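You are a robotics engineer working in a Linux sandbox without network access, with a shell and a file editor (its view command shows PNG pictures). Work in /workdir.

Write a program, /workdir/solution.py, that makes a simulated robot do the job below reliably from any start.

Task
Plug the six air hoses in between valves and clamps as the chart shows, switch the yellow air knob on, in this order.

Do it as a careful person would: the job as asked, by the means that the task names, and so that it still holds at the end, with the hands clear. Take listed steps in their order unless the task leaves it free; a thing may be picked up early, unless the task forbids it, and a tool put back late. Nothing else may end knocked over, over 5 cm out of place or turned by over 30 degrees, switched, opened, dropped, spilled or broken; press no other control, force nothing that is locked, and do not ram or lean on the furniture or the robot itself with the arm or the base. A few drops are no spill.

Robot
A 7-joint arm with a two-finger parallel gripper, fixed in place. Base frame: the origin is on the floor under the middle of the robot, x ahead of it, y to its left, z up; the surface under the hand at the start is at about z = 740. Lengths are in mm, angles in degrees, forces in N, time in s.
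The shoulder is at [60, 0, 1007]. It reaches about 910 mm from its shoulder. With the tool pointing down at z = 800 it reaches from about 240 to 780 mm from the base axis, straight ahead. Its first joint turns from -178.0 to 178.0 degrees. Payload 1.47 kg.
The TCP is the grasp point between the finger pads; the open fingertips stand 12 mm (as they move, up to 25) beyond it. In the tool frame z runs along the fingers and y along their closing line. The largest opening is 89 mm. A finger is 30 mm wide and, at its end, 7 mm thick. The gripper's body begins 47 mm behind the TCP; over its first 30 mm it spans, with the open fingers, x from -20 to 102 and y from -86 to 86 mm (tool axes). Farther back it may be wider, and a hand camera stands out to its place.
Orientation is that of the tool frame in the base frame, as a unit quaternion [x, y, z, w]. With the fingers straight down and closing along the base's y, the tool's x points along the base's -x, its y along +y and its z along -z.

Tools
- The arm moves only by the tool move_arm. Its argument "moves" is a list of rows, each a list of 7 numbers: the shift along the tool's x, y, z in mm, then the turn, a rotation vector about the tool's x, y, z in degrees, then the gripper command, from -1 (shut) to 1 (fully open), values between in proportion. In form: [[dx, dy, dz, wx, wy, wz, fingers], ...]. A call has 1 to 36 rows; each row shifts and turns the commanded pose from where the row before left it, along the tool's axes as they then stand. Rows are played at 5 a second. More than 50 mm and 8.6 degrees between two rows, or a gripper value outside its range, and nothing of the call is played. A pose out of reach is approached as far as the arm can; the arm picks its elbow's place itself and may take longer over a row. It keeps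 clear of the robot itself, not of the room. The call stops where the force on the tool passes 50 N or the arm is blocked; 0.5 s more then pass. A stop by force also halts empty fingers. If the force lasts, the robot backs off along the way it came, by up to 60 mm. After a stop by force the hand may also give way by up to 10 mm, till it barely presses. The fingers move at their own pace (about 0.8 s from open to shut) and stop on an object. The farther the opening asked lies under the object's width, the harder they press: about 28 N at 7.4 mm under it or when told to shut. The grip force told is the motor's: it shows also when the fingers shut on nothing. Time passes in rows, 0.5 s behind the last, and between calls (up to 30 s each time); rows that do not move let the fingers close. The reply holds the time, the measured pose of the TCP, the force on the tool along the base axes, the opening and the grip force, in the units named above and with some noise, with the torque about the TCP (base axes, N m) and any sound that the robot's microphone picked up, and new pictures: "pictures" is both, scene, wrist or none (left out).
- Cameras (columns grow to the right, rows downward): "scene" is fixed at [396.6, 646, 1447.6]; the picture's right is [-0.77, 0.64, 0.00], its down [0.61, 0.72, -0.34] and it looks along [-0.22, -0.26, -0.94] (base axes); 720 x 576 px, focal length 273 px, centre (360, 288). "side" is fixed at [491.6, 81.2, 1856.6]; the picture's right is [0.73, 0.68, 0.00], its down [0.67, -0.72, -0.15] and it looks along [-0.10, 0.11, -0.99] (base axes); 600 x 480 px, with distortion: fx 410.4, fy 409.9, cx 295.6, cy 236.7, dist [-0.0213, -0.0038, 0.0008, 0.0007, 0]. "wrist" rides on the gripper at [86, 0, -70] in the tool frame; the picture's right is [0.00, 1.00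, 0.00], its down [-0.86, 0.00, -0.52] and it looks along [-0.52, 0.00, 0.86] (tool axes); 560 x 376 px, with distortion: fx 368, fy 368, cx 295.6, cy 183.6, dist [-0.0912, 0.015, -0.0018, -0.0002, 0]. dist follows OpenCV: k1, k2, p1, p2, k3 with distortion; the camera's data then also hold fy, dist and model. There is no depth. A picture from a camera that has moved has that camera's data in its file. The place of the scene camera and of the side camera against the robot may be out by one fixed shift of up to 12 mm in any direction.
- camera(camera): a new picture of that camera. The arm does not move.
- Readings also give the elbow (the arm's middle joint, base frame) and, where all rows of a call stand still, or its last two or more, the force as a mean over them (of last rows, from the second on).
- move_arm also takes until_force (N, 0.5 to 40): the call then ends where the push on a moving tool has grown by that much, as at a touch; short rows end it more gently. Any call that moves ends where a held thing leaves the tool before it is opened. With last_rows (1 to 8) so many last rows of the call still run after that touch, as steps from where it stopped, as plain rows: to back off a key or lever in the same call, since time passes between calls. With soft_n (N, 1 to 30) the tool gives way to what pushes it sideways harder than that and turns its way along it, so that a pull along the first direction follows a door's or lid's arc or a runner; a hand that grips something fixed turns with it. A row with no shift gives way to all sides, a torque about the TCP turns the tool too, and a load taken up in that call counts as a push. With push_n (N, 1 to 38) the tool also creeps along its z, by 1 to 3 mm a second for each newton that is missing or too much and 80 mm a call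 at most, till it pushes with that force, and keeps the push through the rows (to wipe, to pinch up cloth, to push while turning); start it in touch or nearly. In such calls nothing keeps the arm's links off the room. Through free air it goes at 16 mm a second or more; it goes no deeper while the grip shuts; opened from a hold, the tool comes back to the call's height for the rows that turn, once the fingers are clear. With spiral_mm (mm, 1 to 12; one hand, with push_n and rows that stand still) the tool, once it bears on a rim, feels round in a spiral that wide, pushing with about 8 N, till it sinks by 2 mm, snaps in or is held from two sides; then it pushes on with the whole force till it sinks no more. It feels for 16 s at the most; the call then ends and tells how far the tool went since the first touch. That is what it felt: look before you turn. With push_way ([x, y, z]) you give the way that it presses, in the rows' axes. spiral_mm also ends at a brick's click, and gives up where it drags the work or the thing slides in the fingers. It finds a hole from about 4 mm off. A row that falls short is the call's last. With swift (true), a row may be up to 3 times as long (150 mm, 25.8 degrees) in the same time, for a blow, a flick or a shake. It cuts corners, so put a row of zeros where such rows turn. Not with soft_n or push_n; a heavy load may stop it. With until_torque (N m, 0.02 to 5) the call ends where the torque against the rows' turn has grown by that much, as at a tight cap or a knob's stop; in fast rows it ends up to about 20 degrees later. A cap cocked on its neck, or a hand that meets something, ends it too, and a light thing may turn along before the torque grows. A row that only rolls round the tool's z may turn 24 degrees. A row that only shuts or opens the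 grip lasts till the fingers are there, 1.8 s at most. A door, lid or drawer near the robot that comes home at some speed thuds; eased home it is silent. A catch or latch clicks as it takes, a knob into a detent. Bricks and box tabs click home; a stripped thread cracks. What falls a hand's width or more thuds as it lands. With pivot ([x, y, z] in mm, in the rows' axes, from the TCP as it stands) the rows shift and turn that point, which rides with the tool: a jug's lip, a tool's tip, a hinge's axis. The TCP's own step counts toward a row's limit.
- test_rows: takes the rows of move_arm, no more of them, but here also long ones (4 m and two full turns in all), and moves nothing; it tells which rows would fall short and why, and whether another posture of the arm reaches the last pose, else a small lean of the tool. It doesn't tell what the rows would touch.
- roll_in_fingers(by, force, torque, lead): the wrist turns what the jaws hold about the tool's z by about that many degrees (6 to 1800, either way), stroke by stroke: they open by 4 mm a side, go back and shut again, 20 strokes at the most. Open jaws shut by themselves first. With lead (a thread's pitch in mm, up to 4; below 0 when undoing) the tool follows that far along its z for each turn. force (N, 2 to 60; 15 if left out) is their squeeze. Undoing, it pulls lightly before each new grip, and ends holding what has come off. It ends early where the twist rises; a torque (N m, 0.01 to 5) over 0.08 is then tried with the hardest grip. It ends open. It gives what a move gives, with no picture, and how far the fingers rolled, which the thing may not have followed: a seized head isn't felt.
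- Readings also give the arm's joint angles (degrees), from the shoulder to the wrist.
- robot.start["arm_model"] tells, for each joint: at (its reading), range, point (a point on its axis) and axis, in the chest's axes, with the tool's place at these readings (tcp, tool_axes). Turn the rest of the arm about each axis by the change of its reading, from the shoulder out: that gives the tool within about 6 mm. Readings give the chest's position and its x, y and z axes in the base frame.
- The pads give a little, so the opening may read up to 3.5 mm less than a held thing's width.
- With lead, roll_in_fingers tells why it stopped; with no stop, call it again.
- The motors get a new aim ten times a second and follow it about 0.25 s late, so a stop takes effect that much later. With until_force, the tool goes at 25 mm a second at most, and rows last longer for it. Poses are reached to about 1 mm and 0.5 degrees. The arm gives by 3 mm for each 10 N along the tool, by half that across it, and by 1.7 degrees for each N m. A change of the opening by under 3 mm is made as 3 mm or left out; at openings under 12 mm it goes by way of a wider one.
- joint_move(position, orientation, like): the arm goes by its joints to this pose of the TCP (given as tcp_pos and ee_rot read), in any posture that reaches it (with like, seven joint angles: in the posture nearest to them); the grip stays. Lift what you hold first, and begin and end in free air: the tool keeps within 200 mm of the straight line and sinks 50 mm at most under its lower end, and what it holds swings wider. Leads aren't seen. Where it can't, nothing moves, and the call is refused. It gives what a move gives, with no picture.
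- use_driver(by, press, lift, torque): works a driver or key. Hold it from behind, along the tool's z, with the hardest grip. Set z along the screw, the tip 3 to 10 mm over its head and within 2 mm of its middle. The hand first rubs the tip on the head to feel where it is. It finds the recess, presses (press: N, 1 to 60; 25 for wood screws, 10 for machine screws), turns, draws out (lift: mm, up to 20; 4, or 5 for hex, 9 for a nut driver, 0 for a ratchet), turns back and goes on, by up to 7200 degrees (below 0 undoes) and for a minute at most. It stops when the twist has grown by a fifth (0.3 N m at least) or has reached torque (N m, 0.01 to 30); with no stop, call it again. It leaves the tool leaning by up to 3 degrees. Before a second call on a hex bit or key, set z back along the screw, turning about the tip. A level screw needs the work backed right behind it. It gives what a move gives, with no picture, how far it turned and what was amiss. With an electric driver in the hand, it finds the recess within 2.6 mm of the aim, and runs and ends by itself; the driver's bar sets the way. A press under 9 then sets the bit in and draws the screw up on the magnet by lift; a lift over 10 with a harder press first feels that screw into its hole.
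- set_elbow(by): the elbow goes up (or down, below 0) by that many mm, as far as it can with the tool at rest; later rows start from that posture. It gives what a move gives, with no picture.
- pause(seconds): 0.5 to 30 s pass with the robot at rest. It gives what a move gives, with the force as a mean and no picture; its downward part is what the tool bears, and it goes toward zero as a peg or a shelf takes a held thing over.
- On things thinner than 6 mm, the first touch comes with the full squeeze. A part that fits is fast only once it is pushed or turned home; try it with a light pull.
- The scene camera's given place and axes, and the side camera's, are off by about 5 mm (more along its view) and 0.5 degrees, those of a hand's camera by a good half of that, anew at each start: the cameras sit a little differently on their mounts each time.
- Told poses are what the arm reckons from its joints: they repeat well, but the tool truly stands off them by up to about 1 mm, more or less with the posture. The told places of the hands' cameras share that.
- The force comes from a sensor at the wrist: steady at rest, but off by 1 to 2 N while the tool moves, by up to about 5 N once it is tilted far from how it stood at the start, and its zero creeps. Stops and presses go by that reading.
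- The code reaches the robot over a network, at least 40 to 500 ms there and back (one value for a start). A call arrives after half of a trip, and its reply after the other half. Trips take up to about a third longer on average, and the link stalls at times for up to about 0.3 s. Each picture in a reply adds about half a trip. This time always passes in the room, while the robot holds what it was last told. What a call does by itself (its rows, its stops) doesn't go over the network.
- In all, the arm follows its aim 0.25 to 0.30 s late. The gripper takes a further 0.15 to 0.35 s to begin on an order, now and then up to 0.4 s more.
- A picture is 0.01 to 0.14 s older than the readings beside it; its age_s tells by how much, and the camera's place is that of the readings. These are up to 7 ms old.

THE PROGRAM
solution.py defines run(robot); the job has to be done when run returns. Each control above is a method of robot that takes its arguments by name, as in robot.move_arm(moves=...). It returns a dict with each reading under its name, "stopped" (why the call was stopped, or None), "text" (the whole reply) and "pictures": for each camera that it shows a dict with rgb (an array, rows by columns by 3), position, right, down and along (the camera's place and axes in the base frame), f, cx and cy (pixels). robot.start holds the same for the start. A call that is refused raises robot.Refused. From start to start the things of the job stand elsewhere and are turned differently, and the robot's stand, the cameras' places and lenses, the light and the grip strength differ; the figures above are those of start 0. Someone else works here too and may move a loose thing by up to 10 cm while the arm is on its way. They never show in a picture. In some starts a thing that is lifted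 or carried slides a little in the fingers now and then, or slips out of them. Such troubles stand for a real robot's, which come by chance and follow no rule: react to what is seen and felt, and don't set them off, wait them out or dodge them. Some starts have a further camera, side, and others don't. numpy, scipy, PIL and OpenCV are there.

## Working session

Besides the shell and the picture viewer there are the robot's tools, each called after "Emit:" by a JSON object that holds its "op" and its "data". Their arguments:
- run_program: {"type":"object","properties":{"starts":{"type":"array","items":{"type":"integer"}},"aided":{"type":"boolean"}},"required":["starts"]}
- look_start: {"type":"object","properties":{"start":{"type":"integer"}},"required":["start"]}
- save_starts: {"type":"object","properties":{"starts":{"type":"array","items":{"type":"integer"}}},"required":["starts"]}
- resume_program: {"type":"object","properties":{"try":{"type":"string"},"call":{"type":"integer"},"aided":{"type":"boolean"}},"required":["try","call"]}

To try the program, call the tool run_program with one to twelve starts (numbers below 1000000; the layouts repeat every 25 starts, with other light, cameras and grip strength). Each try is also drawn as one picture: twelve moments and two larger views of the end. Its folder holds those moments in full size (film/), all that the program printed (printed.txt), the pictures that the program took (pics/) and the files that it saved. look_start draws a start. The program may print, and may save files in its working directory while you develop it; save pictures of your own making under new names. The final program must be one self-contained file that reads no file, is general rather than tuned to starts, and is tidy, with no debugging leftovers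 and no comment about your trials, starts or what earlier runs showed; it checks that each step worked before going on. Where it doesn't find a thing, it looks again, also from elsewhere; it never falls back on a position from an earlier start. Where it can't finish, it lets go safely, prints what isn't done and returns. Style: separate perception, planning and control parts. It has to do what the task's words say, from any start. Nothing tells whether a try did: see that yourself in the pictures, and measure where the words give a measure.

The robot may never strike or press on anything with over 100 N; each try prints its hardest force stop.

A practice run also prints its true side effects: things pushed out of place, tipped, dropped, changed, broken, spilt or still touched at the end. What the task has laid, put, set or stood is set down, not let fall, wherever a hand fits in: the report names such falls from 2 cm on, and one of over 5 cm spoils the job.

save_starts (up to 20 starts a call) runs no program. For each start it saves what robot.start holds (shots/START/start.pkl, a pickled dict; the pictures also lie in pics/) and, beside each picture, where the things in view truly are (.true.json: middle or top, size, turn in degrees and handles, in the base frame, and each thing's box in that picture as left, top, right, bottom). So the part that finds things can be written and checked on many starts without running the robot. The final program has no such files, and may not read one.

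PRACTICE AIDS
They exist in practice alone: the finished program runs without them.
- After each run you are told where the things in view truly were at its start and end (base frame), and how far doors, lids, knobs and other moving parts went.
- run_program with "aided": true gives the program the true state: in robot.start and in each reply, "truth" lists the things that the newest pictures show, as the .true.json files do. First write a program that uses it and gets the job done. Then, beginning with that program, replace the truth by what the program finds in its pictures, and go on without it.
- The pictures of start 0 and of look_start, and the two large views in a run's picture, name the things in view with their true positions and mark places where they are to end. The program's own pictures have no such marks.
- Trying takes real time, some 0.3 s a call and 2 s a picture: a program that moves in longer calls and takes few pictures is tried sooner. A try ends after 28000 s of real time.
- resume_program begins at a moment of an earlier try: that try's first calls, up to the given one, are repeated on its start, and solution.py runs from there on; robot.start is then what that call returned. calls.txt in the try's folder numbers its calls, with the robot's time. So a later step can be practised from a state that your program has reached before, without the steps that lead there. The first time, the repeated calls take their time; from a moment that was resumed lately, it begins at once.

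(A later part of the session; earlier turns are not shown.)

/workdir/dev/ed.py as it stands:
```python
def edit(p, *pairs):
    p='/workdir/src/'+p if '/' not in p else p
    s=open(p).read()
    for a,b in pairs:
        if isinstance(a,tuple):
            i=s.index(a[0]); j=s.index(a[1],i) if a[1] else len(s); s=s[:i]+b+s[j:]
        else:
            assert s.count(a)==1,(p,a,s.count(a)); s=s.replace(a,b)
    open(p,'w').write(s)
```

```bash
cd /workdir; cat src/g_job.py
```

```text
# =================================================================================================
# The job
# =================================================================================================

MOST_TRIES = 14
SURE = 0.72


class Job:
    """The steps of the job, and what is known of how far it has come."""

    def __init__(self, robot):
        self.arm = Arm(robot)
        self.overviews = {name: View(picture) for name, picture in robot.start["pictures"].items()}
        self.room = None
        self.last_seen, self.laid, self.missed = {}, [], []
        self.placings = {}
        self.failures = Counter()
        self.hoses, self.air_on = {}, False

    def look_from(self, poses):
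        """A picture from the easiest of some (penalty, pose), or None if none can be reached."""
        for posture in best_viewpoints(self.room, poses, self.arm.joints)[:3]:
            try:
                self.arm.travel_to(self.room, posture)
            except Refusal:
                continue
            return self.arm.look()
        return None

    def look_down_at(self, u, v, z, reach, rolls):
        """A picture from above of a place in the panel's frame, turned by one of the rolls."""
        room = self.room
        return self.look_from([
            (tilt + 10 * k, looking_pose(room.place(u, v, z), room.way(0, tilt), reach,
                                         room.way(roll)))
            for k, roll in enumerate(rolls) for tilt in (0, 10, 20, 30)])

    def find_panel(self):
        """Find the panel, and learn from it how the wrist camera is set."""
        guesses = sorted(map(guess_panel, self.overviews.values()), key=lambda guess: -guess[0])
        sweep = [panel_frame(*(500 * heading(angle)), angle) for angle in (0, 45, -45)]
        for guess in [frame for _, frame in guesses] + sweep:
            room = self.room = Room(guess)
            views = [self.look_down_at(20, 0, 790, 380, (-60, 60, -120, 120))]
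            if views[0] is None:
                continue
            guess = guess_panel(views[0])[1]
            if len(find_rings(views[0], guess)) < 6:
                continue
            room.panel = fit_panel(views, guess)[0]
            self.arm.white = plate_white(views[0], room.panel)
            for side in (1, -1):
                views.append(self.look_from([
                    (abs(angle - 90) / 3, looking_pose(room.place(10, 0, 790), room.way(
                        -side * angle, 25), 250, room.way(-side * angle)))
                    for angle in (45, 60, 75, 90)]))
            room.panel, self.arm.mount = fit_panel([view for view in views if view], room.panel)
            self.arm.panel = room.panel
            return
        raise Setback("the panel was not found")

    def find_chart(self):
        """Read from the chart behind the panel which clamp each valve feeds."""
        room = self.room
        for v, reach in ((130, 430), (40, 480), (220, 480), (130, 370)):
            view = self.look_from([
                (0, looking_pose(room.place(250, v, 880), room.way(0, tilt), reach, sense * UP))
                for sense in (1, -1) for tilt in (45, 55)])
            if view and (chart := read_chart(view, room.panel)):
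                return chart
        raise Setback("the chart could not be read")

    def half_of(self, colour):
        """On which side of the panel (1 or -1 along v) the hoses of a colour belong."""
        def tint(side):
            area = level_grid(self.room.panel, np.arange(-200.0, 150, 3),
                              side * np.arange(210.0, 480, 3), LYING_Z)
            return sum(view.sample(view.maps[colour], area).sum()
                       for view in self.overviews.values())

        return max((1, -1), key=tint)

    def loose_hoses(self, colour):
        """How many hoses of a colour are in no port."""
        started = [*self.room.loose_arches, *(ports[0] for ports in self.room.arches)]
        return len(VALVES) - sum(tint == colour for _, tint in started)

    def survey_bench(self, colour):
        """Look for the hoses of a colour beside the panel; returns them and all plugs seen.

        The looks go to where hoses were last, to plugs whose hose is not yet traced, and further.
        """
        room, half = self.room, self.half_of(colour)
        usual = [room.place(u, half * v, LYING_Z) for u, v in (
            (0, 340), (-40, 445), (-130, 355), (130, 355), (0, 255), (0, 535), (0, -340))]
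        hoses, plugs, views, seen = [], [], [], []
        while len(hoses) < min(self.loose_hoses(colour), len(VALVES) if len(seen) < 4 else 1):
            odd = [plug.at(-70) for plug in plugs if not any(plug in hose.plugs for hose in hoses)]
            spots = [spot for spot in odd + self.last_seen.get(colour, []) + usual
                     if all(distance(spot, other) > 55 for other in seen)]
            if not spots:
                break
            seen.append(spots[0])
            u, v, _ = room.panel.to_local(spots[0])
            outward = 1 if v > 0 else -1
            if view := self.look_down_at(u, v - 65 * outward, LYING_Z, 460,
                                         -outward * np.array([90, 70, 110])):
                views.append(view)
                hoses, plugs = find_hoses(views, colour, room.panel)
        return hoses, plugs

    def remember(self, colour, lines):
        """Aim the next looks for a colour's hoses at these lines: at all, then at each."""
        self.last_seen[colour] = [(points.min(axis=0) + points.max(axis=0)) / 2
                                  for points in ([np.vstack(lines), *lines] if lines else [])]

    def look_round(self, place, views, reach=410):
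        """Add to some pictures of a place one from another side."""
        view = self.look_from(side_views(self.room, place, views, reach))
        if not (view or views):
            raise Setback("the camera cannot get a view of the panel")
        return views + [view] if view else views

    def survey_panel(self):
        views = []
        for _ in range(3):
            views = self.look_round(self.room.place(20, 0, 800), views, 440)
        return views

    def find_strays(self, colour, hoses):
        """The loose plugs of a colour on and near the panel that belong to none of these hoses."""
        room, known = self.room, bench_beads([], [plug for hose in hoses for plug in hose.plugs])
        plugs = find_loose_plugs(self.survey_panel(), colour, room.panel, room.seated,
                                 (BENCH_FRONT, 270, -215, 215, 700, 1000))
        return [plug for sureness, plug in plugs
                if sureness > SURE and distance(known[:, :3], plug.centre).min(initial=99) > 12]

    def fetch_stray(self, colour, strays, hoses, plugs):
        """Lay a hose where it can be picked, by one of some plugs; tell if one did."""
        options = [(cost + repeat_cost(take.hose, self.missed) / 5, take, plug)
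                   for stray in strays[:4] for cost, take, plug in stray_options(self.room, stray)]
        return self.fetch(colour, options, hoses, plugs)

    def grasp(self, colour, take):
        """Take hold of a hose and lift it; returns its first plug in the tool's frame."""
        arm, room, plug, pose = self.arm, self.room, take.hose.plugs[0], take.pose
        arm.travel_to(room, take.posture)
        arm.go(take.lead_in(room)[-1], opening=take.opening)
        if take.from_bench and take.width == PLUG_WIDTH:
            seen, fit = fit_plug([arm.look()], colour, plug, room.panel, (0.02, 0.02, 5, 0.01, 1))
            if fit < 0.55 or distance(seen.centre, plug.centre) > 8:
                raise Setback("the hose is not where it was seen")
            swing = turn(UP, bearing(seen.axis) - bearing(plug.axis))
            pose = pose.turned(swing, plug.centre).shifted((seen.centre - plug.centre) * [1, 1, 0])
            plug = seen
        try:
            if take.from_bench:
                plug = Plug(plug.centre + arm.settle_on_bench(pose) * UP, plug.axis)
            else:
                arm.reach_round(pose)
            arm.shut_on(take.width)
        except Setback:
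            self.missed.append(plug.centre)
            raise
        held = plug.to_local(arm.pose)
        if take.port:
            arm.pull_out(plug.centre)
            room.unseat(take.port)
        if take.from_bench:
            arm.go(pose.raised(60), take.top, step=22)
        else:
            arm.creep(pose.raised(80), take.top)
        return held

    def set_down(self, way, opening):
        """Lower the held hose through some poses, and let go of it near the last one."""
        arm = self.arm
        arm.go(*way[:-1], step=22)
        arm.feel(way[-1].raised(-4), 3, step=3.5)
        arm.set_fingers(opening)
        arm.go(self.room.above(arm.pose.raised(90)))

    def fetch(self, colour, options, hoses, plugs):
        """Lay a hose where it can be picked, by one of some ways to take it; tell if one did."""
        plan = plan_fetch(self.room, options, bench_beads(hoses, plugs), self.half_of(colour),
                          self.arm.joints)
        if plan:
            take, way, posture = plan
            self.remember(colour, [hose.line for hose in hoses])
            held = self.grasp(colour, take)
            self.arm.travel_to(self.room, posture, held)
            self.set_down(way, take.width + 14)
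            laid = held.to_world(way[-1])
            self.laid.append(laid.centre)
            self.remember(colour, [laid_line(laid, take.hose.side)]
                          + [hose.line for hose in hoses if hose is not take.hose])
        return plan is not None

    def nudge(self, colour, hoses, sense):
        """Push a hose aside, where the fingers fit round none."""
        for hose, way in itertools.product(hoses, (sense, -sense)):
            if plan := plan_nudge(self.room, hose, way, self.arm.joints):
                (_, start, end, out), posture = plan
                self.arm.travel_to(self.room, posture)
                self.arm.go(start.raised(30), opening=0.0)
                self.arm.creep(start, end)
                self.arm.go(out)
                self.arm.set_fingers(OPENING)
                return
        raise Setback(f"no {colour} hose " + ("can be taken" if hoses else "was found"))

    def choose_take(self, colour, placings):
        """A way to pick a hose for plugging, once one has been moved to allow it where need be."""
        room = self.room
        for moved in range(6):
            hoses, plugs = self.survey_bench(colour)
            if len(hoses) < self.loose_hoses(colour):
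                strays = self.find_strays(colour, hoses) or ([] if hoses or moved > 1 else plugs)
                if self.fetch_stray(colour, strays, hoses, plugs):
                    continue
            beads = bench_beads(hoses, plugs)
            ends = [(cost + repeat_cost(end, self.missed) / 2, end)
                    for cost, end in rated_ends(hoses, placings)]
            suited = [(cost + 80 * (not end.untwisted), end) for cost, end in ends
                      if end.side in placings]
            suited = [(cost, end) for cost, end in suited if cost < 15 + 25 * moved]
            if not hoses:
                suited = [(0.0, stub_hose(plug, side)) for plug in plugs for side in placings]
            if take := plan_pick(room, suited, beads, self.arm.joints):
                self.remember(colour, [hose.line for hose in hoses
                                       if take.hose.plugs[0] not in hose.plugs])
                return take
            options = [(cost * end.untwisted + extra + tangle_cost(end)
                        + repeat_cost(end, self.laid + self.missed), take, stiff)
                       for cost, end in ends
                       for extra, take, stiff in pinch_options(room, end, beads)]
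            if not (self.fetch(colour, options, hoses, plugs) or hoses and self.fetch_stray(
                    colour, self.find_strays(colour, []), hoses, plugs)):
                self.nudge(colour, hoses, (-1) ** moved)
        raise Setback(f"no {colour} hose came to lie so that it can be picked")

    def seat_plug(self, colour, port, grip, seat):
        """Put the plug that is held over its port into it."""
        arm, room = self.arm, self.room
        seen, fit = fit_held_plug(arm.look(), colour, grip, room.panel)
        if fit < 0.5:
            raise Setback("the plug does not lie well in the fingers")
        home = room.seated_plug(port)
        seat = holding_pose(seen, home, leaning(seat))
        seat = arm.enter_port(seat, home.centre)
        snapped = arm.push_home(seat, home.centre)
        deep = arm.pose.p[2] - seat.p[2] < 2
        arm.ease()
        if deep and not snapped and arm.resists(seat.R[:, 1]):
            arm.set_fingers(OPENING)
            seat = holding_pose(FIRM_GRIP, home, leaning(seat))
            arm.reach_round(seat.raised(5))
            arm.shut_on(PLUG_WIDTH)
            snapped = arm.push_home(seat, home.centre)
            arm.ease()
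        if not (snapped or deep and arm.resists(UP)):
            raise Setback("the plug did not go home")

    def withdraw(self):
        """Let go and get into open air, by another way if the hand catches on a hose."""
        arm = self.arm
        arm.set_fingers(max(arm.opening, OPENING))
        if self.room.air_around(arm.joints) > 0:
            return
        start = arm.pose
        for way in plan_exits(self.room, start, arm.opening)[:5]:
            try:
                return arm.creep(*way)
            except Setback:
                passed = [pose for pose in way[:-1] if pose.p[2] < arm.pose.p[2] - 5]
                arm.play(passed[::-1] or way[:1], step=15)
        arm.play([self.room.above(arm.pose.raised(30))], step=15)

    def place(self, colour, take, placing):
        """Take a hose and put its first plug in; if that fails, lay it back on the bench."""
        arm, room = self.arm, self.room
        grip = pinched(self.grasp(colour, take))
        way, first = placing.way_in(room), placing.ports[0]
        try:
            found = best_posture(room, placing.path(room), arm.joints)
            arm.travel_to(room, found[1] if found else placing.posture, grip)
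            arm.go(way[1], step=22)
            arm.wait(2)
            arm.go(*way[2:], step=12)
            self.seat_plug(colour, first, grip, placing.seat)
        except Setback:
            if arm.holding and take.from_bench:
                arm.creep(arm.pose.raised(20), *(pose for pose in way[::-1]
                                                 if pose.p[2] > arm.pose.p[2] + 20))
                if back := best_posture(room, [take.top, take.pose], arm.joints):
                    arm.travel_to(room, back[1], grip)
                    self.set_down([take.pose.raised(30), take.pose], OPENING)
            raise
        room.seat_first(first, placing.landing)
        self.withdraw()

    def plug_in_first(self, colour, ports):
        """Take a hose from the bench and plug it into one of its two ports."""
        state = (ports, frozenset(self.room.seated))
        if state not in self.placings:
            self.placings[state] = plan_placings(self.room, ports, BENCH_GRIP, USUAL_HANGS,
                                                 self.arm.joints)
        if not self.placings[state]:
            raise DeadEnd("the ports cannot be reached")
        take = self.choose_take(colour, self.placings[state])
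        self.place(colour, take, self.placings[state][take.hose.side])

    def replug(self, colour, ports, first):
        """Put a hose's first plug in anew, so that the other comes to stand elsewhere."""
        plan = plan_replugging(self.room, ports, first, self.arm.joints)
        if plan is None:
            raise Setback("the hose cannot be taken out again")
        self.place(colour, *plan)

    def find_loose_end(self, colour, first):
        """The free plug of the hose that is plugged into a port, and the pictures taken of it.

        The hose is too stiff to let that plug lie flat, as those on the bench do.
        """
        room, (u, v, _) = self.room, PORTS[first]
        likely = room.loose_arches[first][-1, :3] - PLUG_TIP * UP
        views, found = self.look_round(likely, self.look_round(likely, [])), {}
        for reach in (190, 250, 320):
            views = self.look_round(likely, views, 410 + max(reach - 210, 0))
            zone = (u - reach, u + reach, v - reach, v + reach, 700, 1000)
            for sureness, plug in find_loose_plugs(views, colour, room.panel, room.seated, zone,
                                                   on_bench=False):
                found[plug] = sureness - distance(plug.centre, likely) / 800
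            if max(found.values(), default=0) > SURE - 0.06:
                break
        if not found:
            hidden = arch_beads(room.seated_plug(first), hiding_place(room, first))
            room.loose_arches[first] = np.vstack([room.loose_arches[first], hidden[OWN_LEG:]])
            raise DeadEnd("the loose plug was not found")
        return max(found, key=found.get), views

    def plug_in_second(self, colour, first, port, limit):
        """Take the free plug of a begun hose and put it in; if that fails, carry it back."""
        arm, room = self.arm, self.room
        plug, views = self.find_loose_end(colour, first)
        room.seat_first(first, plug)
        seatings = second_seatings(room, first, port)
        plan = plan_transfer(room, plug, first, seatings, arm.joints, limit)
        if plan is None:
            raise DeadEnd("the loose plug stands where it cannot be taken")
        arm.travel_to(room, plan.posture)
        arm.go(backed_off(plan.take), opening=OPENING, step=25)
        plug, fit = fit_plug(views + [arm.look()], colour, plug, room.panel)
        if fit < 0.55:
            raise Setback("the loose plug is not where it was seen")
        take, carry = holding_pose(plan.grip, plug, plan.take.R[:, 2]), plan.path()[1:-1]
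        arm.reach_round(take)
        arm.shut_on(PLUG_WIDTH)
        grip = pinched(plug.to_local(arm.pose))
        try:
            arm.creep(*carry, plan.seat.raised(50))
            self.seat_plug(colour, port, grip, plan.seat)
        except Setback:
            if arm.holding:
                reached = np.argmin([distance(pose.p, arm.pose.p) for pose in carry])
                arm.play([arm.pose.raised(25), *carry[reached::-1]], step=15, spin=6)
                arm.feel(take.raised(-4), 3, step=3.5)
            raise
        room.seat_second(first, port)
        self.withdraw()

    def recover(self):
        """Set down what the hand may still hold, and get clear."""
        arm = self.arm
        if arm.holding:
            arm.feel(arm.pose.raised(BENCH_Z - arm.pose.p[2]), 3, step=5)
        self.withdraw()

    def attempt(self, name, step, *arguments):
        """Try a step; after a setback get clear, or give up if it has failed too often."""
        try:
            return step(*arguments)
        except Setback as setback:
            print(f"Setback at {name}: {setback}")
            self.failures[name] += 1
            self.recover()
            if self.failures[name] >= MOST_TRIES:
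                raise
            return setback

    def connect(self, name, ports):
        """Take a hose's next step, and start it anew if its second plug will not go in."""
        room, colour = self.room, ports[0][1]
        if not room.seated.intersection(ports):
            setback = self.attempt(name, self.plug_in_first, colour, ports)
            if isinstance(setback, DeadEnd):
                raise setback
            return
        first, second = sorted(ports, key=room.seated.__contains__, reverse=True)
        for _ in range(3):
            setback = self.attempt(name, self.plug_in_second, colour, first, second,
                                   320 + 50 * self.failures[name])
            if setback is None or second in room.seated:
                return
            if isinstance(setback, DeadEnd):
                break
        self.attempt(name, self.replug, colour, ports, first)

    def check_plugs(self):
        """Look whether all plugs are still in, and forget those that are not."""
        room, views = self.room, self.survey_panel()
        gone = [port for port in sorted(room.seated)
                if any(shows_no_plug(view, room.seated_plug(port)) for view in views)]
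        for port in gone:
            room.unseat(port)
        if gone:
            raise Setback(f"no plug shows in {gone}")

    def read_knob(self):
        for u, v in ((0, 0), (-30, -30), (30, -30)):
            view = self.look_down_at(KNOB[0] + u, KNOB[1] + v, KNOB[2], 300, (90, 45, 135, 180))
            angle = knob_angle(view, self.room.panel) if view else None
            if angle is not None:
                return angle
        raise Setback("the knob was not seen")

    def switch_on(self):
        """Turn the air knob till its mark is seen to point to on."""
        arm, room = self.arm, self.room
        for _ in range(3):
            angle = self.read_knob()
            if angle > 80:
                return
            plan = plan_knob(room, angle if angle > 8 else 0.0, arm.joints)
            if plan is None:
                raise Setback("the knob cannot be reached")
            poses, posture = plan
            arm.travel_to(room, posture)
            arm.go(poses[0].raised(40), opening=OPENING, step=30)
            arm.reach_round(poses[0])
            arm.shut_on(KNOB_WIDTH)
            arm.play(poses[1:], spin=3, until_torque=0.8)
            arm.set_fingers(OPENING)
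            arm.creep(arm.pose.raised(40), room.above(arm.pose.raised(40)))
        raise Setback("the knob did not turn")

    def open_hoses(self):
        """The hoses that are not in yet, one that has been begun first."""
        seated = self.room.seated if self.room else set()
        return sorted((name for name, ports in self.hoses.items() if not seated.issuperset(ports)),
                      key=lambda name: seated.isdisjoint(self.hoses[name]))

    def do(self):
        self.find_panel()
        self.hoses = plan_order(self.find_chart())
        while not self.air_on:
            while names := self.open_hoses():
                self.connect(names[0], self.hoses[names[0]])
                if self.arm.heard("pop") or not self.open_hoses():
                    self.attempt("the check", self.check_plugs)
            self.air_on = self.attempt("the air knob", self.switch_on) is None


def run(robot):
    job = Job(robot)
    try:
        job.do()
        print("Done: six hoses are plugged in and the air is on.")
    except Setback as setback:
        undone = job.open_hoses() if job.hoses else ["all six hoses"]
        print(f"Gave up, as {setback}. Not done: {', '.join(undone + ['the air knob'])}.")
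```

```bash
cd /workdir; cat src/e_plans.py
```

```text
def grip_for(slant, depth):
    """A plug as it lies in the fingers, slanting towards the camera's side.

    One corner of the fingertips reaches past the plug's axis by the depth; the other stays behind
    the collar's face, so that it clears the port.
    """
    s, c = np.sin(np.radians(slant)), np.cos(np.radians(slant))
    axis, under = np.array([s, 0, c]), np.array([-c, 0, s])
    corner = np.array([-15.0, 0, fingertip_z(PLUG_WIDTH)])
    return Plug(corner - depth * under - (3.5 - 30 * s) * axis, axis)


BENCH_GRIP = grip_for(36, 6.5)
FIRM_GRIP = grip_for(36, 11)
LOOSE_END_GRIPS = [(0.0, FIRM_GRIP), (4.0, grip_for(30, 11)), (4.0, grip_for(42, 11)),
                   (15.0, BENCH_GRIP)]
OPENING = 28.0
TWIST = 7.0
LIFT = 330.0
OWN_LEG = 12
SLACK_SPAN = 250.0
# Where a free plug hangs, by the side on which it lay: (angle from the fingers' lean, reach).
USUAL_HANGS = {1: (-71.0, 67.0), -1: (71.0, 67.0)}


def holding_pose(grip, plug, forward):
    """The tool's pose that has a plug in this grip, with the fingers leaning forward past it."""
    def axes(axis, beyond):
        beyond = unit(beyond - (beyond @ axis) * axis)
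        return np.column_stack([axis, beyond, np.cross(axis, beyond)])

    R = axes(plug.axis, forward) @ axes(grip.axis, UP).T
    return Pose(plug.centre - R @ grip.centre, R)


def crowding(take, beads):
    """How closely the open fingers pass beads on their way down; infinite if they meet one."""
    points = np.stack([take.pose.raised(height).to_local(beads[:, :3]) for height in (0, 6)])
    space = (box_distance(points, finger_boxes(take.opening)) - beads[:, 3]).min()
    return 8 * max(3.5 - space, 0) if space > 1 else np.inf


def tangle_cost(hose):
    """How badly a hose may catch on others when it is lifted by its first plug.

    It comes free best when it lies on top nearest to its bend, and the crossed leg trails. Its own
    other leg stays hooked over the lifted one if it lies across that.
    """
    own = 90.0 * (hose.hooked > 0)
    if not hose.crossed:
        return own
    middle = len(hose.line) // 2
    above = min(hose.crossed, key=lambda crossing: abs(crossing[0] - middle))[1]
    if all(clearly > 0 for _, clearly in hose.crossed):
        return own + 5.0
    held_leg = np.mean([place for place, _ in hose.crossed]) < middle
    return own + 20.0 + 200.0 * (above < 0) + 100.0 * held_leg


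@dataclass
class Take:
    """A way to take a hose and lift it."""
    hose: Hose
    pose: Pose
    opening: float
    width: float
    from_bench: bool = True
    port: tuple = None
    top: Pose = None
    posture: np.ndarray = None

    def lead_in(self, room):
        hover = backed_off(self.pose, 50).raised(15 * self.from_bench)
        return [room.above(hover.raised(30)), hover]


def plan_lift(room, take, near):
    """Add to a take where it lifts the hose, and the posture; returns its cost and last posture."""
    if not np.isfinite(room.brushing([take.pose.raised(3)], take.opening)[0]):
        return None
    u, v, _ = room.panel.to_local((take.hose.line[0] + take.hose.line.mean(axis=0)) / 2)
    heights = [LIFT] if take.from_bench else [LIFT + 170, LIFT + 80, LIFT]
    for height, inward in itertools.product(heights, (0, 60, 120)):
        over = room.place(max(u, -90), v, take.pose.p[2] + height)
        take.top = Pose(over - inward * heading(bearing(over)), take.pose.R)
        found = best_posture(room, take.lead_in(room) + [take.pose, take.pose.raised(80), take.top],
                             near)
        if found:
            take.posture = found[1]
            return found[0] + 0.1 * inward, found[2]
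    return None


def repeat_cost(hose, places):
    """What speaks against a hose that has a plug at some places, above all its first plug."""
    return sum(50 * (distance(place, plug.centre) < 25)
               for place in places for plug in hose.plugs + hose.plugs[:1])


def overhangs(room, plug):
    """Whether a plug lies so far over the bench's edge that it may droop."""
    return room.panel.to_local(plug.centre)[0] < BENCH_FRONT + 6


def plan_pick(room, ends, beads, near):
    """The best of some (cost, hose) to take by its first plug in the grip for plugging; or None."""
    options = []
    for cost, hose in ends:
        take = Take(hose, holding_pose(BENCH_GRIP, hose.plugs[0], -UP), OPENING, PLUG_WIDTH)
        cost += tangle_cost(hose) + crowding(take, beads)
        if (tangle_cost(hose) < 10 and cost < np.inf and not overhangs(room, hose.plugs[0])
                and (lift := plan_lift(room, take, near))):
            options.append((cost + lift[0], take))
    return min(options, key=lambda option: option[0])[1] if options else None


def pinch_pose(spot, towards, lean, bench):
    """Fingers round a spot, just over the bench, leaning this way with the camera on top."""
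    s, c = np.sin(np.radians(lean)), np.cos(np.radians(lean))
    x, z = c * towards + s * UP, s * towards - c * UP
    height = spot[2] - bench - 1
    inward = min(15.0, height / (2 * s + 1e-6))
    held = [inward - 15, 0, fingertip_z(PLUG_WIDTH) - (height - inward * s) / c]
    R = np.column_stack([x, np.cross(z, x), z])
    return Pose(spot - R @ held, R)


def pinch_options(room, hose, beads):
    """Ways to take a hose by its first plug or leg: (cost, take, plug if the leg were stiff)."""
    plug, bench = hose.plugs[0], room.panel.p[2] + BENCH_Z
    spots = [(50.0 * overhangs(room, plug), plug.at(-8), plug, PLUG_WIDTH)]
    for k in (3, 5, 7, 10, 13, 17):
        along = unit(hose.line[k - 1] - hose.line[k + 1])
        ahead = PLUG_TIP + k * HOSE_LENGTH / (len(hose.line) - 1)
        spots.append((25.0 + k, hose.line[k], Plug(hose.line[k] + ahead * along, along),
                      2 * HOSE_RADIUS))
    options = []
    for (cost, spot, stiff, width), skew, sense, lean in itertools.product(
            spots, (0, -20, 20, -35, 35), (1, -1), (0, 20, 35)):
        take = Take(hose, pinch_pose(spot, turn(UP, skew) @ stiff.axis * sense, lean, bench),
                    width + 11 + 0.45 * abs(skew), width)
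        cost += 0.6 * abs(skew) + 0.2 * lean + crowding(take, beads)
        if (lean or not skew) and cost < np.inf:
            options.append((cost, take, stiff))
    return options


def stub_hose(plug, side=1):
    """A hose of which only one plug is known."""
    return Hose((plug,), plug.at(np.linspace(-PLUG_TIP, -50, 5)), side)


def stray_options(room, plug):
    """Ways to pinch a plug that lies or stands anyhow, or its hose: (cost, take, plug)."""
    hose, options = stub_hose(plug), []
    leans = [(0, 0)] + list(itertools.product((20, 35, 50), HEADINGS[::2]))
    for (cost, station, width), (lean, angle), flip, aside in itertools.product(
            ((0, -9, PLUG_WIDTH), (25, -32, 2 * HOSE_RADIUS)), leans, (1, -1), (-9, 0, 9)):
        z = room.way(angle, lean)
        y = flip * unit(np.cross(z, plug.axis))
        R = np.column_stack([np.cross(y, z), y, z])
        pose = Pose(plug.at(station) - R @ [aside, 0, fingertip_z(width) - 6], R)
        if abs(z @ plug.axis) < 0.87 and abs(y[2]) < 0.4:
            take = Take(hose, pose, width + 12, width, from_bench=False)
            brushed = room.brushing([pose.raised(1.5), backed_off(pose, 30)], take.opening).max()
            if np.isfinite(brushed):
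                options.append((cost + 0.3 * lean + abs(aside) + brushed, take, plug))
    return options


# How a hose comes to lie when it is lowered by a plug: along that plug, and towards the other leg.
LAID_HOSE = along_line(np.array([[25.0, 0], [-100, 0], [-160, 10], [-185, 45], [-160, 80],
                                 [-100, 95], [25, 115]]), np.arange(0, 6.01, 0.1))


def laid_line(plug, side):
    angle = bearing(plug.axis)
    return plug.centre + LAID_HOSE @ [heading(angle), heading(angle + 90 * side)]


def laying_places(room, hose, half, others):
    """Where to lay a hose's first plug so that it is easy to pick: (cost, plug), best first."""
    places = []
    for u, v, off in itertools.product(range(-100, 151, 25), range(225, 551, 25),
                                       (0, 20, -20, 40, -40, 60, -60, 80, -80)):
        centre = room.place(u, half * v, LYING_Z)
        plug = Plug(centre, heading(bearing(centre - SHOULDER) + off))
        line = laid_line(plug, hose.side)
        local = room.panel.to_local(line)
        margins = np.array([local[:, 0].min() - BENCH_FRONT + 20, local[-1, 0] - BENCH_FRONT - 30,
                            room.open_distance(line + 40 * UP).min()])
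        if margins.min() < 30:
            continue
        apart = distance(line[:, None], others[:, :3]).min(axis=1, initial=100.0)
        if apart[:7].min() > 26:
            cost = (1.5 * np.sum(apart < 15) + 25 * (apart[-3:].min() < 30) + 0.15 * abs(off)
                    + 0.1 * abs(distance(centre[:2], SHOULDER[:2]) - 520)
                    + 0.2 * np.maximum((70 if hose.untwisted else 110) - margins, 0).sum())
            places.append((cost, plug))
    return sorted(places, key=lambda place: place[0])


def plan_laying(room, take, stiff, places, near):
    """How the hand sets down the plug of a take: (cost, poses, posture) or None.

    A hose that may hang askew is drawn sideways on the way, or it could stay standing as a loop.
    """
    grip, drawn = stiff.to_local(take.pose), 0 if take.hose.untwisted else 60 * take.hose.side
    for cost, plug in places[:200:4]:
        down, pick = (holding_pose(hold, plug, -UP) for hold in (grip, BENCH_GRIP))
        if take.from_bench:
            swing = turn(UP, bearing(plug.axis) - bearing(stiff.axis))
            down = take.pose.turned(swing, stiff.centre).shifted(plug.centre - stiff.centre)
        lowest = down.to_world(hand_points(take.width, 200)[0])[:, 2].min()
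        down = down.raised(room.panel.p[2] + BENCH_Z + 1 - lowest)
        over = down.shifted(drawn * np.cross(UP, plug.axis))
        way = [over.raised(LIFT), over.raised(70), down.raised(30), down]
        if room.reach_cost(way[0]) + room.reach_cost(pick) < 70 and np.isfinite(
                room.brushing([way[1], down.raised(3), pick.raised(3)], OPENING).sum()):
            found = best_posture(room, way, near)
            if found and best_posture(room, [pick, pick.raised(LIFT)], near):
                return cost + found[0], way, found[1]
    return None


def plan_fetch(room, options, beads, half, near):
    """The best of some (cost, take, plug) to lay a hose ready on one half of the bench.

    Returns the take, and the poses and the posture for laying it down; or None.
    """
    plans, places = [], {}
    for cost, take, stiff in sorted(options, key=lambda option: option[0]):
        if plans and (len(plans) > 3 or cost > min(plan[0] for plan in plans) - 30):
            break
        lift = plan_lift(room, take, near)
        if lift is None:
            continue
        if id(take.hose) not in places:
            own = bench_beads([take.hose], take.hose.plugs)
            others = beads[distance(beads[:, None], own).min(axis=1) > 0.1]
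            places[id(take.hose)] = laying_places(room, take.hose, half, others)
        laying = plan_laying(room, take, stiff, places[id(take.hose)], lift[1])
        if laying:
            plans.append((cost + lift[0] + laying[0], take, *laying[1:]))
    return min(plans, key=lambda plan: plan[0])[1:] if plans else None


def plan_nudge(room, hose, sense, near):
    """How the shut fingers push over a hose that stands on edge: (poses, posture) or None."""
    along, options = hose.plugs[0].axis, []
    aside, spot = sense * np.cross(UP, along), hose.line[len(hose.line) // 3]
    for flip, lean in itertools.product((1, -1), (0, 25)):
        pose = pinch_pose(spot, flip * along, lean, room.panel.p[2] + BENCH_Z).raised(8)
        start, end = pose.shifted(-45 * aside), pose.shifted(65 * aside)
        way = [room.above(start.raised(80)), start, end, room.above(end.raised(80))]
        if (np.isfinite(room.brushing(densified(way), 0.0).sum())
                and (found := best_posture(room, way, near))):
            options.append((found[0] + lean, way, found[1]))
    return min(options, key=lambda option: option[0])[1:] if options else None


def bench_beads(hoses, plugs):
    return np.vstack([np.empty((0, 4))] + [hose_beads(hose.line) for hose in hoses]
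                     + [plug_beads(plug) for plug in plugs])


def approach_costs(room, poses, beads=()):
    """For each pose at a plug, the cost of getting there and away again."""
    costs = room.brushing([pose.raised(2) for pose in poses], OPENING, beads)
    for k in np.nonzero(costs < 300)[0]:
        way = densified([poses[k], *room.way_out(poses[k])], 45)
        costs[k] = (max(costs[k], *room.brushing(way[1:], OPENING, beads))
                    + max(room.reach_cost(way[0]), room.reach_cost(way[-1])) / 2)
    return costs


def seating_options(room, grip, port, first=None):
    """Ways to put a plug into a port, given the hose's first port if that is in: (cost, pose)."""
    plug = room.seated_plug(port)
    own = arch_beads(room.seated_plug(first), plug)[:-OWN_LEG] if first else ()
    poses = [holding_pose(grip, plug, room.way(angle)) for angle in HEADINGS]
    twisted = sum(room.brushing([pose.turned(turn(UP, angle), plug.centre).raised(2)
                                 for pose in poses], PLUG_WIDTH) for angle in (TWIST, -TWIST))
    costs = approach_costs(room, poses, own)
    return [(cost, pose) for cost, other, pose in zip(costs, twisted, poses)
            if np.isfinite(cost + other)]


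def second_seatings(room, first, port, grips=LOOSE_END_GRIPS):
    """A hose's second port, and for each grip the ways to put its plug in."""
    return port, [(grip, [(cost + extra, seat)
                          for cost, seat in seating_options(room, grip, port, first)])
                  for extra, grip in grips]


def carrying_ways(room, plug, first, port):
    """Ways round a hose's first port for its second plug: {angle swept: [(cost, places)]}."""
    anchor = room.seated_plug(first)
    ends = np.array([plug.centre, room.seated_plug(port).centre]) - anchor.centre
    start, shares, ways = bearing(ends[0]), np.linspace(0, 1, 13), {}
    short = wrapped(bearing(ends[1]) - start)
    sweeps = [sweep for sweep in (short, short - 360 * np.sign(short)) if abs(sweep) < 230]
    for sweep, out, up in itertools.product(sweeps, (0, 35, 70, -35), (55, 110, 170, 230)):
        radii = np.linspace(*np.hypot(*ends.T[:2]), len(shares)) + out * np.sin(np.pi * shares)
        if not out or 55 < radii[len(radii) // 2] <= radii.max() < 225:
            heights = np.sqrt(np.clip(SLACK_SPAN ** 2 - radii ** 2, 55 ** 2, up ** 2))
            places = [anchor.centre + radius * heading(start + share * sweep) + height * UP
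                      for share, radius, height in zip(shares, radii, heights)]
            pressed = max(room.pressing(anchor, Plug(place, -UP)) for place in places)
            cost = 0.7 * pressed + 0.1 * (abs(out) + up) + 0.2 * abs(sweep)
            ways.setdefault(sweep, []).append((cost, places))
    return {sweep: sorted(found, key=lambda way: way[0])[:6] for sweep, found in ways.items()}


@dataclass(eq=False)
class Transfer:
    """A way to bring a hose's loose plug to its port."""
    cost: float
    grip: Plug
    take: Pose
    seat: Pose
    places: list
    yaws: tuple
    posture: np.ndarray = None

    def path(self):
        carry = [holding_pose(self.grip, Plug(place, -UP), heading(yaw))
                 for place, yaw in zip(self.places, np.linspace(*self.yaws, len(self.places)))]
        return [self.take, *carry, self.seat]

    def within_reach(self):
        turns = np.linspace(*self.yaws, len(self.places)) - self.yaws[1]
        back = Rotation.from_rotvec(-np.outer(turns, UP), degrees=True)
        shoulder = back.apply(SHOULDER - self.places) @ self.seat.R + self.grip.centre
        return spare_reach(shoulder).min() > 5


def transfer_options(room, plug, first, grip, seatings, ways):
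    """Transfers in one grip, in groups that differ only in their way through the air.

    The hand never passes under the hose's arch, which would wind that round it. Twisting the hose
    or turning the hand far costs extra.
    """
    inward = bearing(room.seated_plug(first).centre - plug.centre)
    own = arch_beads(room.seated_plug(first), plug)[:-OWN_LEG]
    tilt = turn(np.cross(-UP, plug.axis), angle_between(-UP, plug.axis))
    takes = [holding_pose(grip, plug, tilt @ heading(yaw)) for yaw in HEADINGS]
    groups = []
    for cost, take, yaw in zip(approach_costs(room, takes, own), takes, HEADINGS):
        for (extra, seat), sweep in itertools.product(seatings, ways):
            twist = wrapped(bearing(seat.R[:, 2]) - inward - sweep) - wrapped(yaw - inward)
            total = cost + extra + 0.2 * max(abs(twist) - 45, 0) + 0.1 * abs(sweep + twist)
            if np.isfinite(total):
                yaws = (yaw, yaw + sweep + twist)
                groups.append([Transfer(total + detour, grip, take, seat, places, yaws)
                               for detour, places in ways[sweep]])
    return groups


def plan_transfer(room, plug, first, seatings, near, limit=600.0, patience=150):
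    """The best transfer for a loose plug, given the port and each grip's seatings; or None."""
    port, by_grip = seatings
    ways, best = carrying_ways(room, plug, first, port), None
    groups = [group for grip, seats in by_grip
              for group in transfer_options(room, plug, first, grip, seats, ways)]
    groups = ([option for option in group if option.within_reach()]
              for group in sorted(groups, key=lambda group: group[0].cost))
    for group in itertools.islice(filter(None, groups), patience):
        if group[0].cost + 20 > limit:
            break
        for option in group:
            brushed = room.brushing(densified(option.path(), 60)[1:-1], PLUG_WIDTH).max()
            option.cost += brushed
            if brushed < 5:
                break
        option = min(group[:group.index(option) + 1], key=lambda other: other.cost)
        path = room.way_out(option.take)[::-1] + option.path() + room.way_out(option.seat)
        found = best_posture(room, path, near) if option.cost + 20 < limit else None
        if found and option.cost + found[0] / 3 < limit:
            option.cost, option.posture = option.cost + found[0] / 3, found[1]
            best, limit = option, option.cost
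    return best


@dataclass
class Placing:
    """A way to put in a hose's first plug.

    The hose comes down a little aside, so that its free plug touches open ground and is then
    dragged to where it stands.
    """
    cost: float
    ports: tuple
    seat: Pose
    aside: np.ndarray
    landing: Plug
    posture: np.ndarray = None

    def way_in(self, room):
        over = self.seat.shifted(self.aside)
        return [room.above(over.raised(360)), over.raised(240), over.raised(70),
                self.seat.raised(50)]

    def path(self, room):
        return self.way_in(room) + [self.seat] + room.way_out(self.seat)


def landing_cost(room, spots):
    """How likely a plug that comes down at one of these spots is to be out of the hand's reach."""
    u, v, _ = room.panel.to_local(spots).T
    tall = [box for box in PANEL_PARTS if box[5] > 760] + [CLAMP_ROW]
    space = np.minimum.reduce([box_distance(np.column_stack([u, v, 0 * u + 765]), tall),
                               u - BENCH_FRONT, CHART_FOOT - u])
    return 250 * ramp(space, 34, 0).mean()


def placing_for(room, ports, seat, hang):
    """The placing that goes with a way to seat the first plug and with how its hose hangs."""
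    held, angle = room.seated_plug(ports[0]), bearing(seat.R[:, 2]) + hang[0]
    spots = np.array([held.centre + share * hang[1] * heading(angle + off)
                      for share in (1, 0.82, 1.18) for off in (0, -22, 22)])
    cost, off = min((0.6 * landing_cost(room, spots + 6 * heading(angle + off)) + 0.1 * abs(off)
                     + 0.4 * landing_cost(room, spots + 30 * heading(angle + off)), off)
                    for off in (0, 45, -45, 90, -90))
    u, v, _ = room.panel.to_local(spots[0] + 6 * heading(angle + off))
    floor = 750 if box_distance(np.array([u, v, 745]), PANEL_PARTS[:1]) < 0 else BENCH_Z
    placing = Placing(cost, ports, seat, 32 * heading(angle + off),
                      Plug(room.place(u, v, floor + PLUG_TIP), -UP))
    placing.cost += (room.brushing(densified(placing.way_in(room)[1:], 50), PLUG_WIDTH).max()
                     + 0.5 * room.pressing(held, placing.landing))
    return placing


def plan_placings(room, ports, grip, hangs, near):
    """The best placing for each of some ways in which the hose may hang, under the same keys."""
    seconds = {order: second_seatings(room, *order, LOOSE_END_GRIPS[:1])
               for order in (ports, ports[::-1])}
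    firsts = [(cost, order, seat) for order in seconds
              for cost, seat in seating_options(room, grip, order[0])]
    best = {}
    for key, hang in hangs.items():
        options, limit = [], 600
        for cost, order, seat in firsts:
            options.append(placing_for(room, order, seat, hang))
            options[-1].cost += cost
        for placing in sorted(options, key=lambda option: option.cost):
            found = placing.cost + 50 < limit and best_posture(room, placing.path(room), near)
            if found:
                rest = plan_transfer(room, placing.landing, placing.ports[0],
                                     seconds[placing.ports], found[2], limit - placing.cost, 30)
                if rest:
                    placing.cost, placing.posture = placing.cost + rest.cost, found[1]
                    best[key], limit = placing, placing.cost
    return best


def rated_ends(hoses, placings):
    """Each hose from either plug, with how much worse than the best it is to begin there."""
    ends = [end for hose in hoses for end in (hose, hose.reversed())]
    costs = [placings[end.side].cost + 6 * end.warp if end.side in placings else np.inf
             for end in ends]
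    return [(min(cost - min(costs), 200.0), end) for cost, end in zip(costs, ends)]


def hiding_place(room, port):
    """Where the loose plug of a port's hose would be hardest to see."""
    spots = [room.seated_plug(port).centre + 95 * heading(angle) - 25 * UP for angle in HEADINGS]
    return Plug(max(spots, key=lambda spot: landing_cost(
        room, spot + np.array([30 * heading(angle) for angle in HEADINGS]))), -UP)


def plan_replugging(room, ports, first, near):
    """How to pull out a hose's first plug and place it anew, turned: (take, placing) or None."""
    plug, arch = room.seated_plug(first), room.loose_arches[first]
    poses = [holding_pose(FIRM_GRIP, plug, room.way(angle)) for angle in HEADINGS]
    costs, loose = approach_costs(room, poses, arch[OWN_LEG:]), arch[-1, :3] - plug.centre
    takes = {}
    for k in np.argsort(costs)[:np.isfinite(costs).sum()]:
        take = Take(stub_hose(plug), poses[k], OPENING, PLUG_WIDTH, False, first)
        if len(takes) < 4 and plan_lift(room, take, near):
            takes[k] = take
    hangs = {k: (bearing(loose) - bearing(poses[k].R[:, 2]), np.clip(np.hypot(*loose[:2]), 66, 120))
             for k in takes}
    emptied = copy.deepcopy(room)
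    emptied.unseat(first)
    placings = plan_placings(emptied, ports, FIRM_GRIP, hangs, near)
    best = min(placings, key=lambda k: costs[k] + placings[k].cost, default=None)
    return None if best is None else (takes[best], placings[best])


def plan_order(chart):
    """The pairs of ports by the hoses' names, in an order that keeps the later ports within reach.

    The middle clamp comes first, and a blue hose before the longer red one that arches past it.
    """
    links = sorted(chart.items(), key=lambda link: (abs(CLAMPS[link[1]]), -CLAMPS[link[1]]))
    return {f"the {colour} hose {valve}-{clamp}": ((valve, colour), (clamp, colour))
            for group in (links[:2], links[2:]) for colour in ("blue", "red")
            for valve, clamp in group}


def plan_exits(room, pose, opening):
    """Ways from a plug into open air that differ in where they rise, the clearest first."""
    exits = []
    for back, aside in itertools.product((70, 120, 170), (0, 40, -40)):
        out = backed_off(pose, back).shifted(aside * pose.R[:, 1])
        way = [backed_off(pose, 40), out, room.above(out)]
        cost = (room.brushing(densified(way, 45), opening).max() + room.reach_cost(out) / 2
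                + 0.3 * (back + abs(aside)))
        exits.append((cost, way))
    return [way for cost, way in sorted(exits, key=lambda way: way[0]) if np.isfinite(cost)]


def plan_knob(room, angle, near):
    """Poses that hold the knob and turn it from an angle to on: (poses, posture) or None."""
    top, options = room.panel.to_world(KNOB), []
    for flip, lean in itertools.product((0, 180), (0, 15, -15, 30, -30)):
        upright = pinch_pose(top - 7 * UP, room.way(angle + flip), 0, top[2] - 15)
        hold = upright.turned(turn(upright.R[:, 1], lean), top - 7 * UP)
        poses = [hold.turned(turn(UP, part), top) for part in np.linspace(0, 93 - angle, 8)]
        ends = [room.above(pose.raised(40)) for pose in (poses[0], poses[-1])]
        brushed = room.brushing([pose.raised(z) for pose in poses for z in (25, 80)], OPENING).max()
        found = best_posture(room, [ends[0], *poses, ends[1]], near)
        if found:
            options.append((brushed + 0.3 * abs(lean) + found[0], poses, found[1]))
    return min(options, key=lambda option: option[0])[1:] if options else None
```

```bash
cd /workdir; cat src/f_control.py; cat dev/tap.py
```

```text
# =================================================================================================
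# Control
# =================================================================================================

# Rounds of places at which a plug feels for its port: (along the fingers' lean, aside).
PROBES = (((1.5, 0), (4.5, 0), (-1.5, 0)),
          ((0, 0), (3, 0), (7, 0), (-4, 0), (-7, 0), (1.5, 2.5), (1.5, -2.5)))


class Setback(Exception):
    """A step did not work."""


class Refusal(Setback):
    """The arm cannot get to a posture from where it is."""


class DeadEnd(Setback):
    """Trying the same step again would not help."""


class Arm:
    """Moves the hand, keeps the latest readings and takes the wrist camera's pictures."""

    def __init__(self, robot):
        self.robot = robot
        self.mount, self.white, self.panel = np.zeros(6), np.ones(3), None
        self.sounds = ""
        self.note(robot.start)
        self.opening, self.tare = self.gap, self.force

    def note(self, reply):
        """Take the readings from a reply."""
        self.reply = reply
        self.pose = Pose(np.array(reply["tcp_pos"], float),
                         Rotation.from_quat(reply["ee_rot"]).as_matrix())
        self.joints = np.array(reply["joint angles"], float)
        self.force = np.array(reply["contact_force"], float)
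        self.gap = float(reply["finger_gap"])
        self.sounds += str(reply.get("heard") or "")

    def heard(self, sound):
        """Whether there was such a sound since this was last asked."""
        before, self.sounds = self.sounds, self.sounds.replace(sound, "")
        return before != self.sounds

    @property
    def holding(self):
        return self.opening == 0 and self.gap > 2

    def rows(self, poses, step, spin):
        """The rows for move_arm that lead through poses."""
        path = densified([self.pose] + poses, step, spin)
        grip = float(np.clip(2 * self.opening / FULL_GAP - 1, -1, 1))
        return [[*a.to_local(b.p).tolist(), *(a.turn_to(b) @ a.R).tolist(), grip]
                for a, b in zip(path, path[1:])] or [[0.0] * 6 + [grip]]

    def play(self, poses, step=40.0, spin=8.0, **options):
        """Move through poses; tell whether the arm was stopped on the way."""
        rows = self.rows(poses, step, spin)
        for first in range(0, len(rows), 36):
            self.note(self.robot.move_arm(moves=rows[first:first + 36], **options))
            if self.reply["stopped"]:
                return True
        return False

    def go(self, *poses, step=40.0, spin=8.0, opening=None, **options):
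        """Move through poses, which nothing should hinder."""
        self.opening = self.opening if opening is None else opening
        if self.play(list(poses), step, spin, **options):
            raise Setback(f"the arm was stopped: {self.reply['stopped']}")
        missed = np.linalg.norm(self.pose.turn_to(poses[-1]))
        if distance(self.pose.p, poses[-1].p) > 10 or missed > 4:
            raise Setback("the arm fell short")

    def creep(self, *poses):
        """Move through poses near the hoses, so gently that catching on one pulls no plug out."""
        self.go(*poses, step=20, spin=6, until_force=6)

    def feel(self, pose, force, step=2.0):
        """Move towards a pose till the tool meets a force; tell whether it did."""
        return self.play([pose], step, until_force=force)

    def set_fingers(self, opening):
        self.opening = opening
        self.play([])

    def wait(self, seconds):
        self.note(self.robot.pause(seconds=seconds))

    def swing(self, room, posture, splits=3):
        """Go to a posture by the joints, in parts where the whole is too much.

        A posture that the robot refuses even from near by is shunned from then on.
        """
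        origins, axes = link_frames(posture)
        if not (splits and swings_wide(self.joints, posture)):
            try:
                self.note(self.robot.joint_move(
                    position=origins[6].tolist(), like=posture.tolist(),
                    orientation=Rotation.from_matrix(axes[6]).as_quat().tolist()))
            except self.robot.Refused as refusal:
                if not splits:
                    room.refused = np.vstack([room.refused, posture])
                    raise Refusal(f"a joint move was refused: {refusal}") from refusal
            else:
                if self.reply["stopped"]:
                    raise Setback(f"the arm was stopped: {self.reply['stopped']}")
                return
        self.swing(room, (self.joints + posture) / 2, splits - 1)
        self.swing(room, posture, splits - 1)

    def travel_to(self, room, posture, held=None):
        """Go to a posture through open air, minding the hose of a held plug where that can be."""
        route = (plan_route(room, self.joints, posture, held)
                 or plan_route(room, self.joints, posture))
        if route is None:
            raise Refusal("no way through open air")
        for via in route:
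            self.swing(room, via)

    def shut_on(self, width):
        """Shut the fingers, and check that they hold something this wide."""
        self.set_fingers(0.0)
        if not width - 3.6 < self.gap < width + 3:
            raise Setback(f"the fingers shut to {self.gap:.0f} mm instead of {width:.0f} mm")

    def reach_round(self, pose):
        """Bring the open fingers round something, gently."""
        if distance(self.pose.p, pose.p) > 35:
            self.go(self.pose.towards(pose, 1 - 30 / distance(self.pose.p, pose.p)), step=15)
        self.feel(pose, 4, step=4)
        if distance(self.pose.p, pose.p) > 4:
            raise Setback("the fingers met something")

    def settle_on_bench(self, pose):
        """Lower the fingers round something till they almost touch the bench.

        Returns how much higher than expected the thing lies.
        """
        self.go(pose.raised(14))
        self.feel(pose.raised(-4), 3)
        height = self.pose.p[2] - pose.p[2]
        if height > 2.5:
            raise Setback("the fingers came down on something")
        self.go(pose.raised(height + 1.2))
        return height + 2.5

    def touch_port(self, seat, along, aside):
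        """Touch a port lightly with the held plug; returns how far the hand stays over its seat."""
        aim = seat.shifted(along * leaning(seat) + aside * seat.R[:, 1])
        self.go(self.pose.raised(max(aim.p[2] + 17 - self.pose.p[2], 0)), aim.raised(18), step=15)
        self.tare = self.force
        self.feel(aim.raised(9), 3, step=0.5)
        return self.pose.p[2] - aim.p[2]

    def enter_port(self, seat, port):
        """Find the port's hole by light touches, and work the plug into it.

        A hard touch beside the hole would swivel the plug between the pads. Returns the seat at
        the height that the touches tell.
        """
        self.go(seat.raised(24), step=15)
        for offsets in PROBES:
            heights = {}
            for offset in offsets:
                heights[offset] = self.touch_port(seat, *offset)
                if heights[offset] < max(11.5, max(heights.values()) - 1.6):
                    break
            deepest = min(heights, key=heights.get)
            if heights[deepest] < heights[offset] - 0.2:
                self.touch_port(seat, *deepest)
            seat = seat.raised(max(max(heights.values()) - 15, 0))
            self.bear(4, self.pose)
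            for along, push, about in ((0, 5, None), (0, 8, None), (0, 9, port), (-2, 9, port),
                                       (2, 9, port)):
                self.bear(push, seat.shifted(along * leaning(seat)), about)
                if self.pose.p[2] - seat.p[2] < 8.8:
                    return seat
            self.ease()
        raise Setback("the plug did not find its port")

    def bear(self, push, seat, about=None):
        """Step towards pushing down with a force, and twist to and fro about a point.

        The hand gives way along its closing line. Across that it keeps over the seat, since the
        plug could swivel between the pads.
        """
        force, forward, side = self.force - self.tare, leaning(seat), seat.R[:, 1]
        shift = (0.25 * (force @ side) * side - np.clip(0.6 * (push - force[2]), -5, 5) * UP
                 + (0.1 * force + 0.7 * (seat.p - self.pose.p)) @ forward * forward)
        aim = Pose(self.pose.p + shift, seat.R)
        twists = [] if about is None else [TWIST, -TWIST, 0]
        self.play([aim] + [aim.turned(turn(UP, angle), about) for angle in twists], spin=4)

    def push_home(self, seat, port):
        """Press the plug ever harder, twisting it lest it bind; tell whether it snapped in."""
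        self.heard("snap")
        self.bear(10, seat)
        for along, push in ((0, 16), (0, 19), (-2, 17), (2, 17), (0, 22), (-3.5, 19), (3.5, 19),
                            (0, 25)):
            for about in (None, port):
                self.bear(push, seat.shifted(along * leaning(seat)), about)
                if self.heard("snap"):
                    return True
        return False

    def ease(self):
        """Take the push off the held plug."""
        for _ in range(3):
            if abs(self.force[2] - self.tare[2]) > 4:
                self.bear(2, self.pose)

    def resists(self, way):
        """Whether the held plug withstands a light pull this way."""
        start = self.pose
        self.feel(start.shifted(7 * way), 4, step=0.7)
        gone = (self.pose.p - start.p) @ way
        self.go(start, step=2)
        return gone < 5.5

    def pull_out(self, port):
        """Draw the held plug out of its port."""
        seat, self.tare = self.pose, self.force
        for pull, about in itertools.product((10, 14, 18, 22, 26), (None, None, port)):
            self.bear(-pull, seat, about)
            if self.heard("pop") or self.pose.p[2] - seat.p[2] > 12:
                return
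        self.ease()
        raise Setback("the plug did not come out")

    def look(self):
        """A new picture from the wrist camera."""
        reply = self.robot.camera(camera="wrist")
        self.sounds += str(reply.get("heard") or "")
        view = View(reply["pictures"]["wrist"], self.pose, self.gap)
        view.correct(self.mount, self.white, self.panel)
        return view


# ---- dev only ----
import pickle, time, traceback
NOTES = []
class Tap:
    def __init__(s, robot):
        s._r = robot; s.start = robot.start; s.Refused = robot.Refused; s.log = [('start', {}, robot.start)]; s.t0 = time.time()
    def __getattr__(s, name):
        f = getattr(s._r, name)
        def call(**kw):
            try: r = f(**kw)
            except s.Refused as e:
                s.log.append((name, kw, {'refused': str(e)})); print('REFUSED', name, str(e)[:100]); raise
            s.log.append((name, kw, r)); return r
        return call
def _plain(x, d=0):
    if isinstance(x, View): return ('view', getattr(x, 'call', None))
    if isinstance(x, Room): return ('room', _plain(x.panel), set(x.seated), dict(x.arches), dict(x.loose_arches), None)
    if hasattr(x, '__dataclass_fields__'): return (type(x).__name__, {k: _plain(getattr(x, k)) for k in x.__dataclass_fields__})
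    if isinstance(x, (list, tuple)): return type(x)(_plain(v) for v in x)
    if isinstance(x, dict): return {k: _plain(v) for k, v in x.items()}
    if isinstance(x, set): return set(x)
    if isinstance(x, (Job, Arm)): return None
    return x
_depth = [0]
def _spy(f, name, deep=True):
    def g(*a, **k):
        n = len(TAP.log); args = _plain(a); t = time.process_time(); _depth[0] += deep
        try: r = f(*a, **k)
        except Setback as e:
            NOTES.append((name, n, args, ('Setback', str(e)), len(TAP.log))); raise
        finally: _depth[0] -= deep
        if not _depth[0]: NOTES.append((name, n, args, _plain(r), len(TAP.log)))
        return r
    return g
for _n in 'fit_panel plate_white read_chart find_hoses fit_plug fit_held_plug find_loose_plugs knob_angle plan_pick plan_fetch plan_placings plan_transfer plan_knob plan_replugging'.split() + globals().get('SPIED', []):
    if _n in globals(): globals()[_n] = _spy(globals()[_n], _n)
for _c in (Job, Arm):
    for _n in 'grasp enter_port set_down seat_plug plug_in_first plug_in_second switch_on push_home resists recover shut_on replug place check_plugs withdraw'.split():
        if hasattr(_c, _n): setattr(_c, _n, _spy(getattr(_c, _n), _n, False))
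_look = Arm.look
def _l(self):
    v = _look(self); v.call = len(TAP.log) - 1; return v
Arm.look = _l
_run = run
def run(robot):
    global TAP
    TAP = t = Tap(robot)
    try: _run(t)
    except Exception: print(traceback.format_exc()[-900:])
    finally:
        last = [r for _, _, r in t.log if 'time_s' in r][-1]
        print('real %.0f cpu %.0f robot %.0f calls %d' % (time.time() - t.t0, time.process_time(), last['time_s'], len(t.log)))
        pickle.dump((t.log, NOTES), open('log.pkl', 'wb'))
```

```bash
cd /workdir/dev; cat > e45.py <<'EOF'
from ed import edit
edit('e_plans.py',
 ("""    places = []
    for u, v, off in itertools.product(range(-100, 151, 25), range(225, 551, 25),""",
  """    places, wanted = [], np.array([80, 70, 30] if hose.untwisted else [110, 110, 110])
    for u, v, off in itertools.product(range(-100, 151, 25), range(225, 551, 25),"""),
 ("""0.2 * np.maximum((70 if hose.untwisted else 110) - margins, 0).sum())""",
  """0.2 * np.maximum(wanted - margins, 0).sum())"""))
EOF
python3 e45.py; ./mk.sh tap.py; grep -n "wanted" ../src/e_plans.py; awk 'length>100' ../src/*.py
```

```text
185:    places, wanted = [], np.array([80, 70, 30] if hose.untwisted else [110, 110, 110])
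200:                    + 0.2 * np.maximum(wanted - margins, 0).sum())
```

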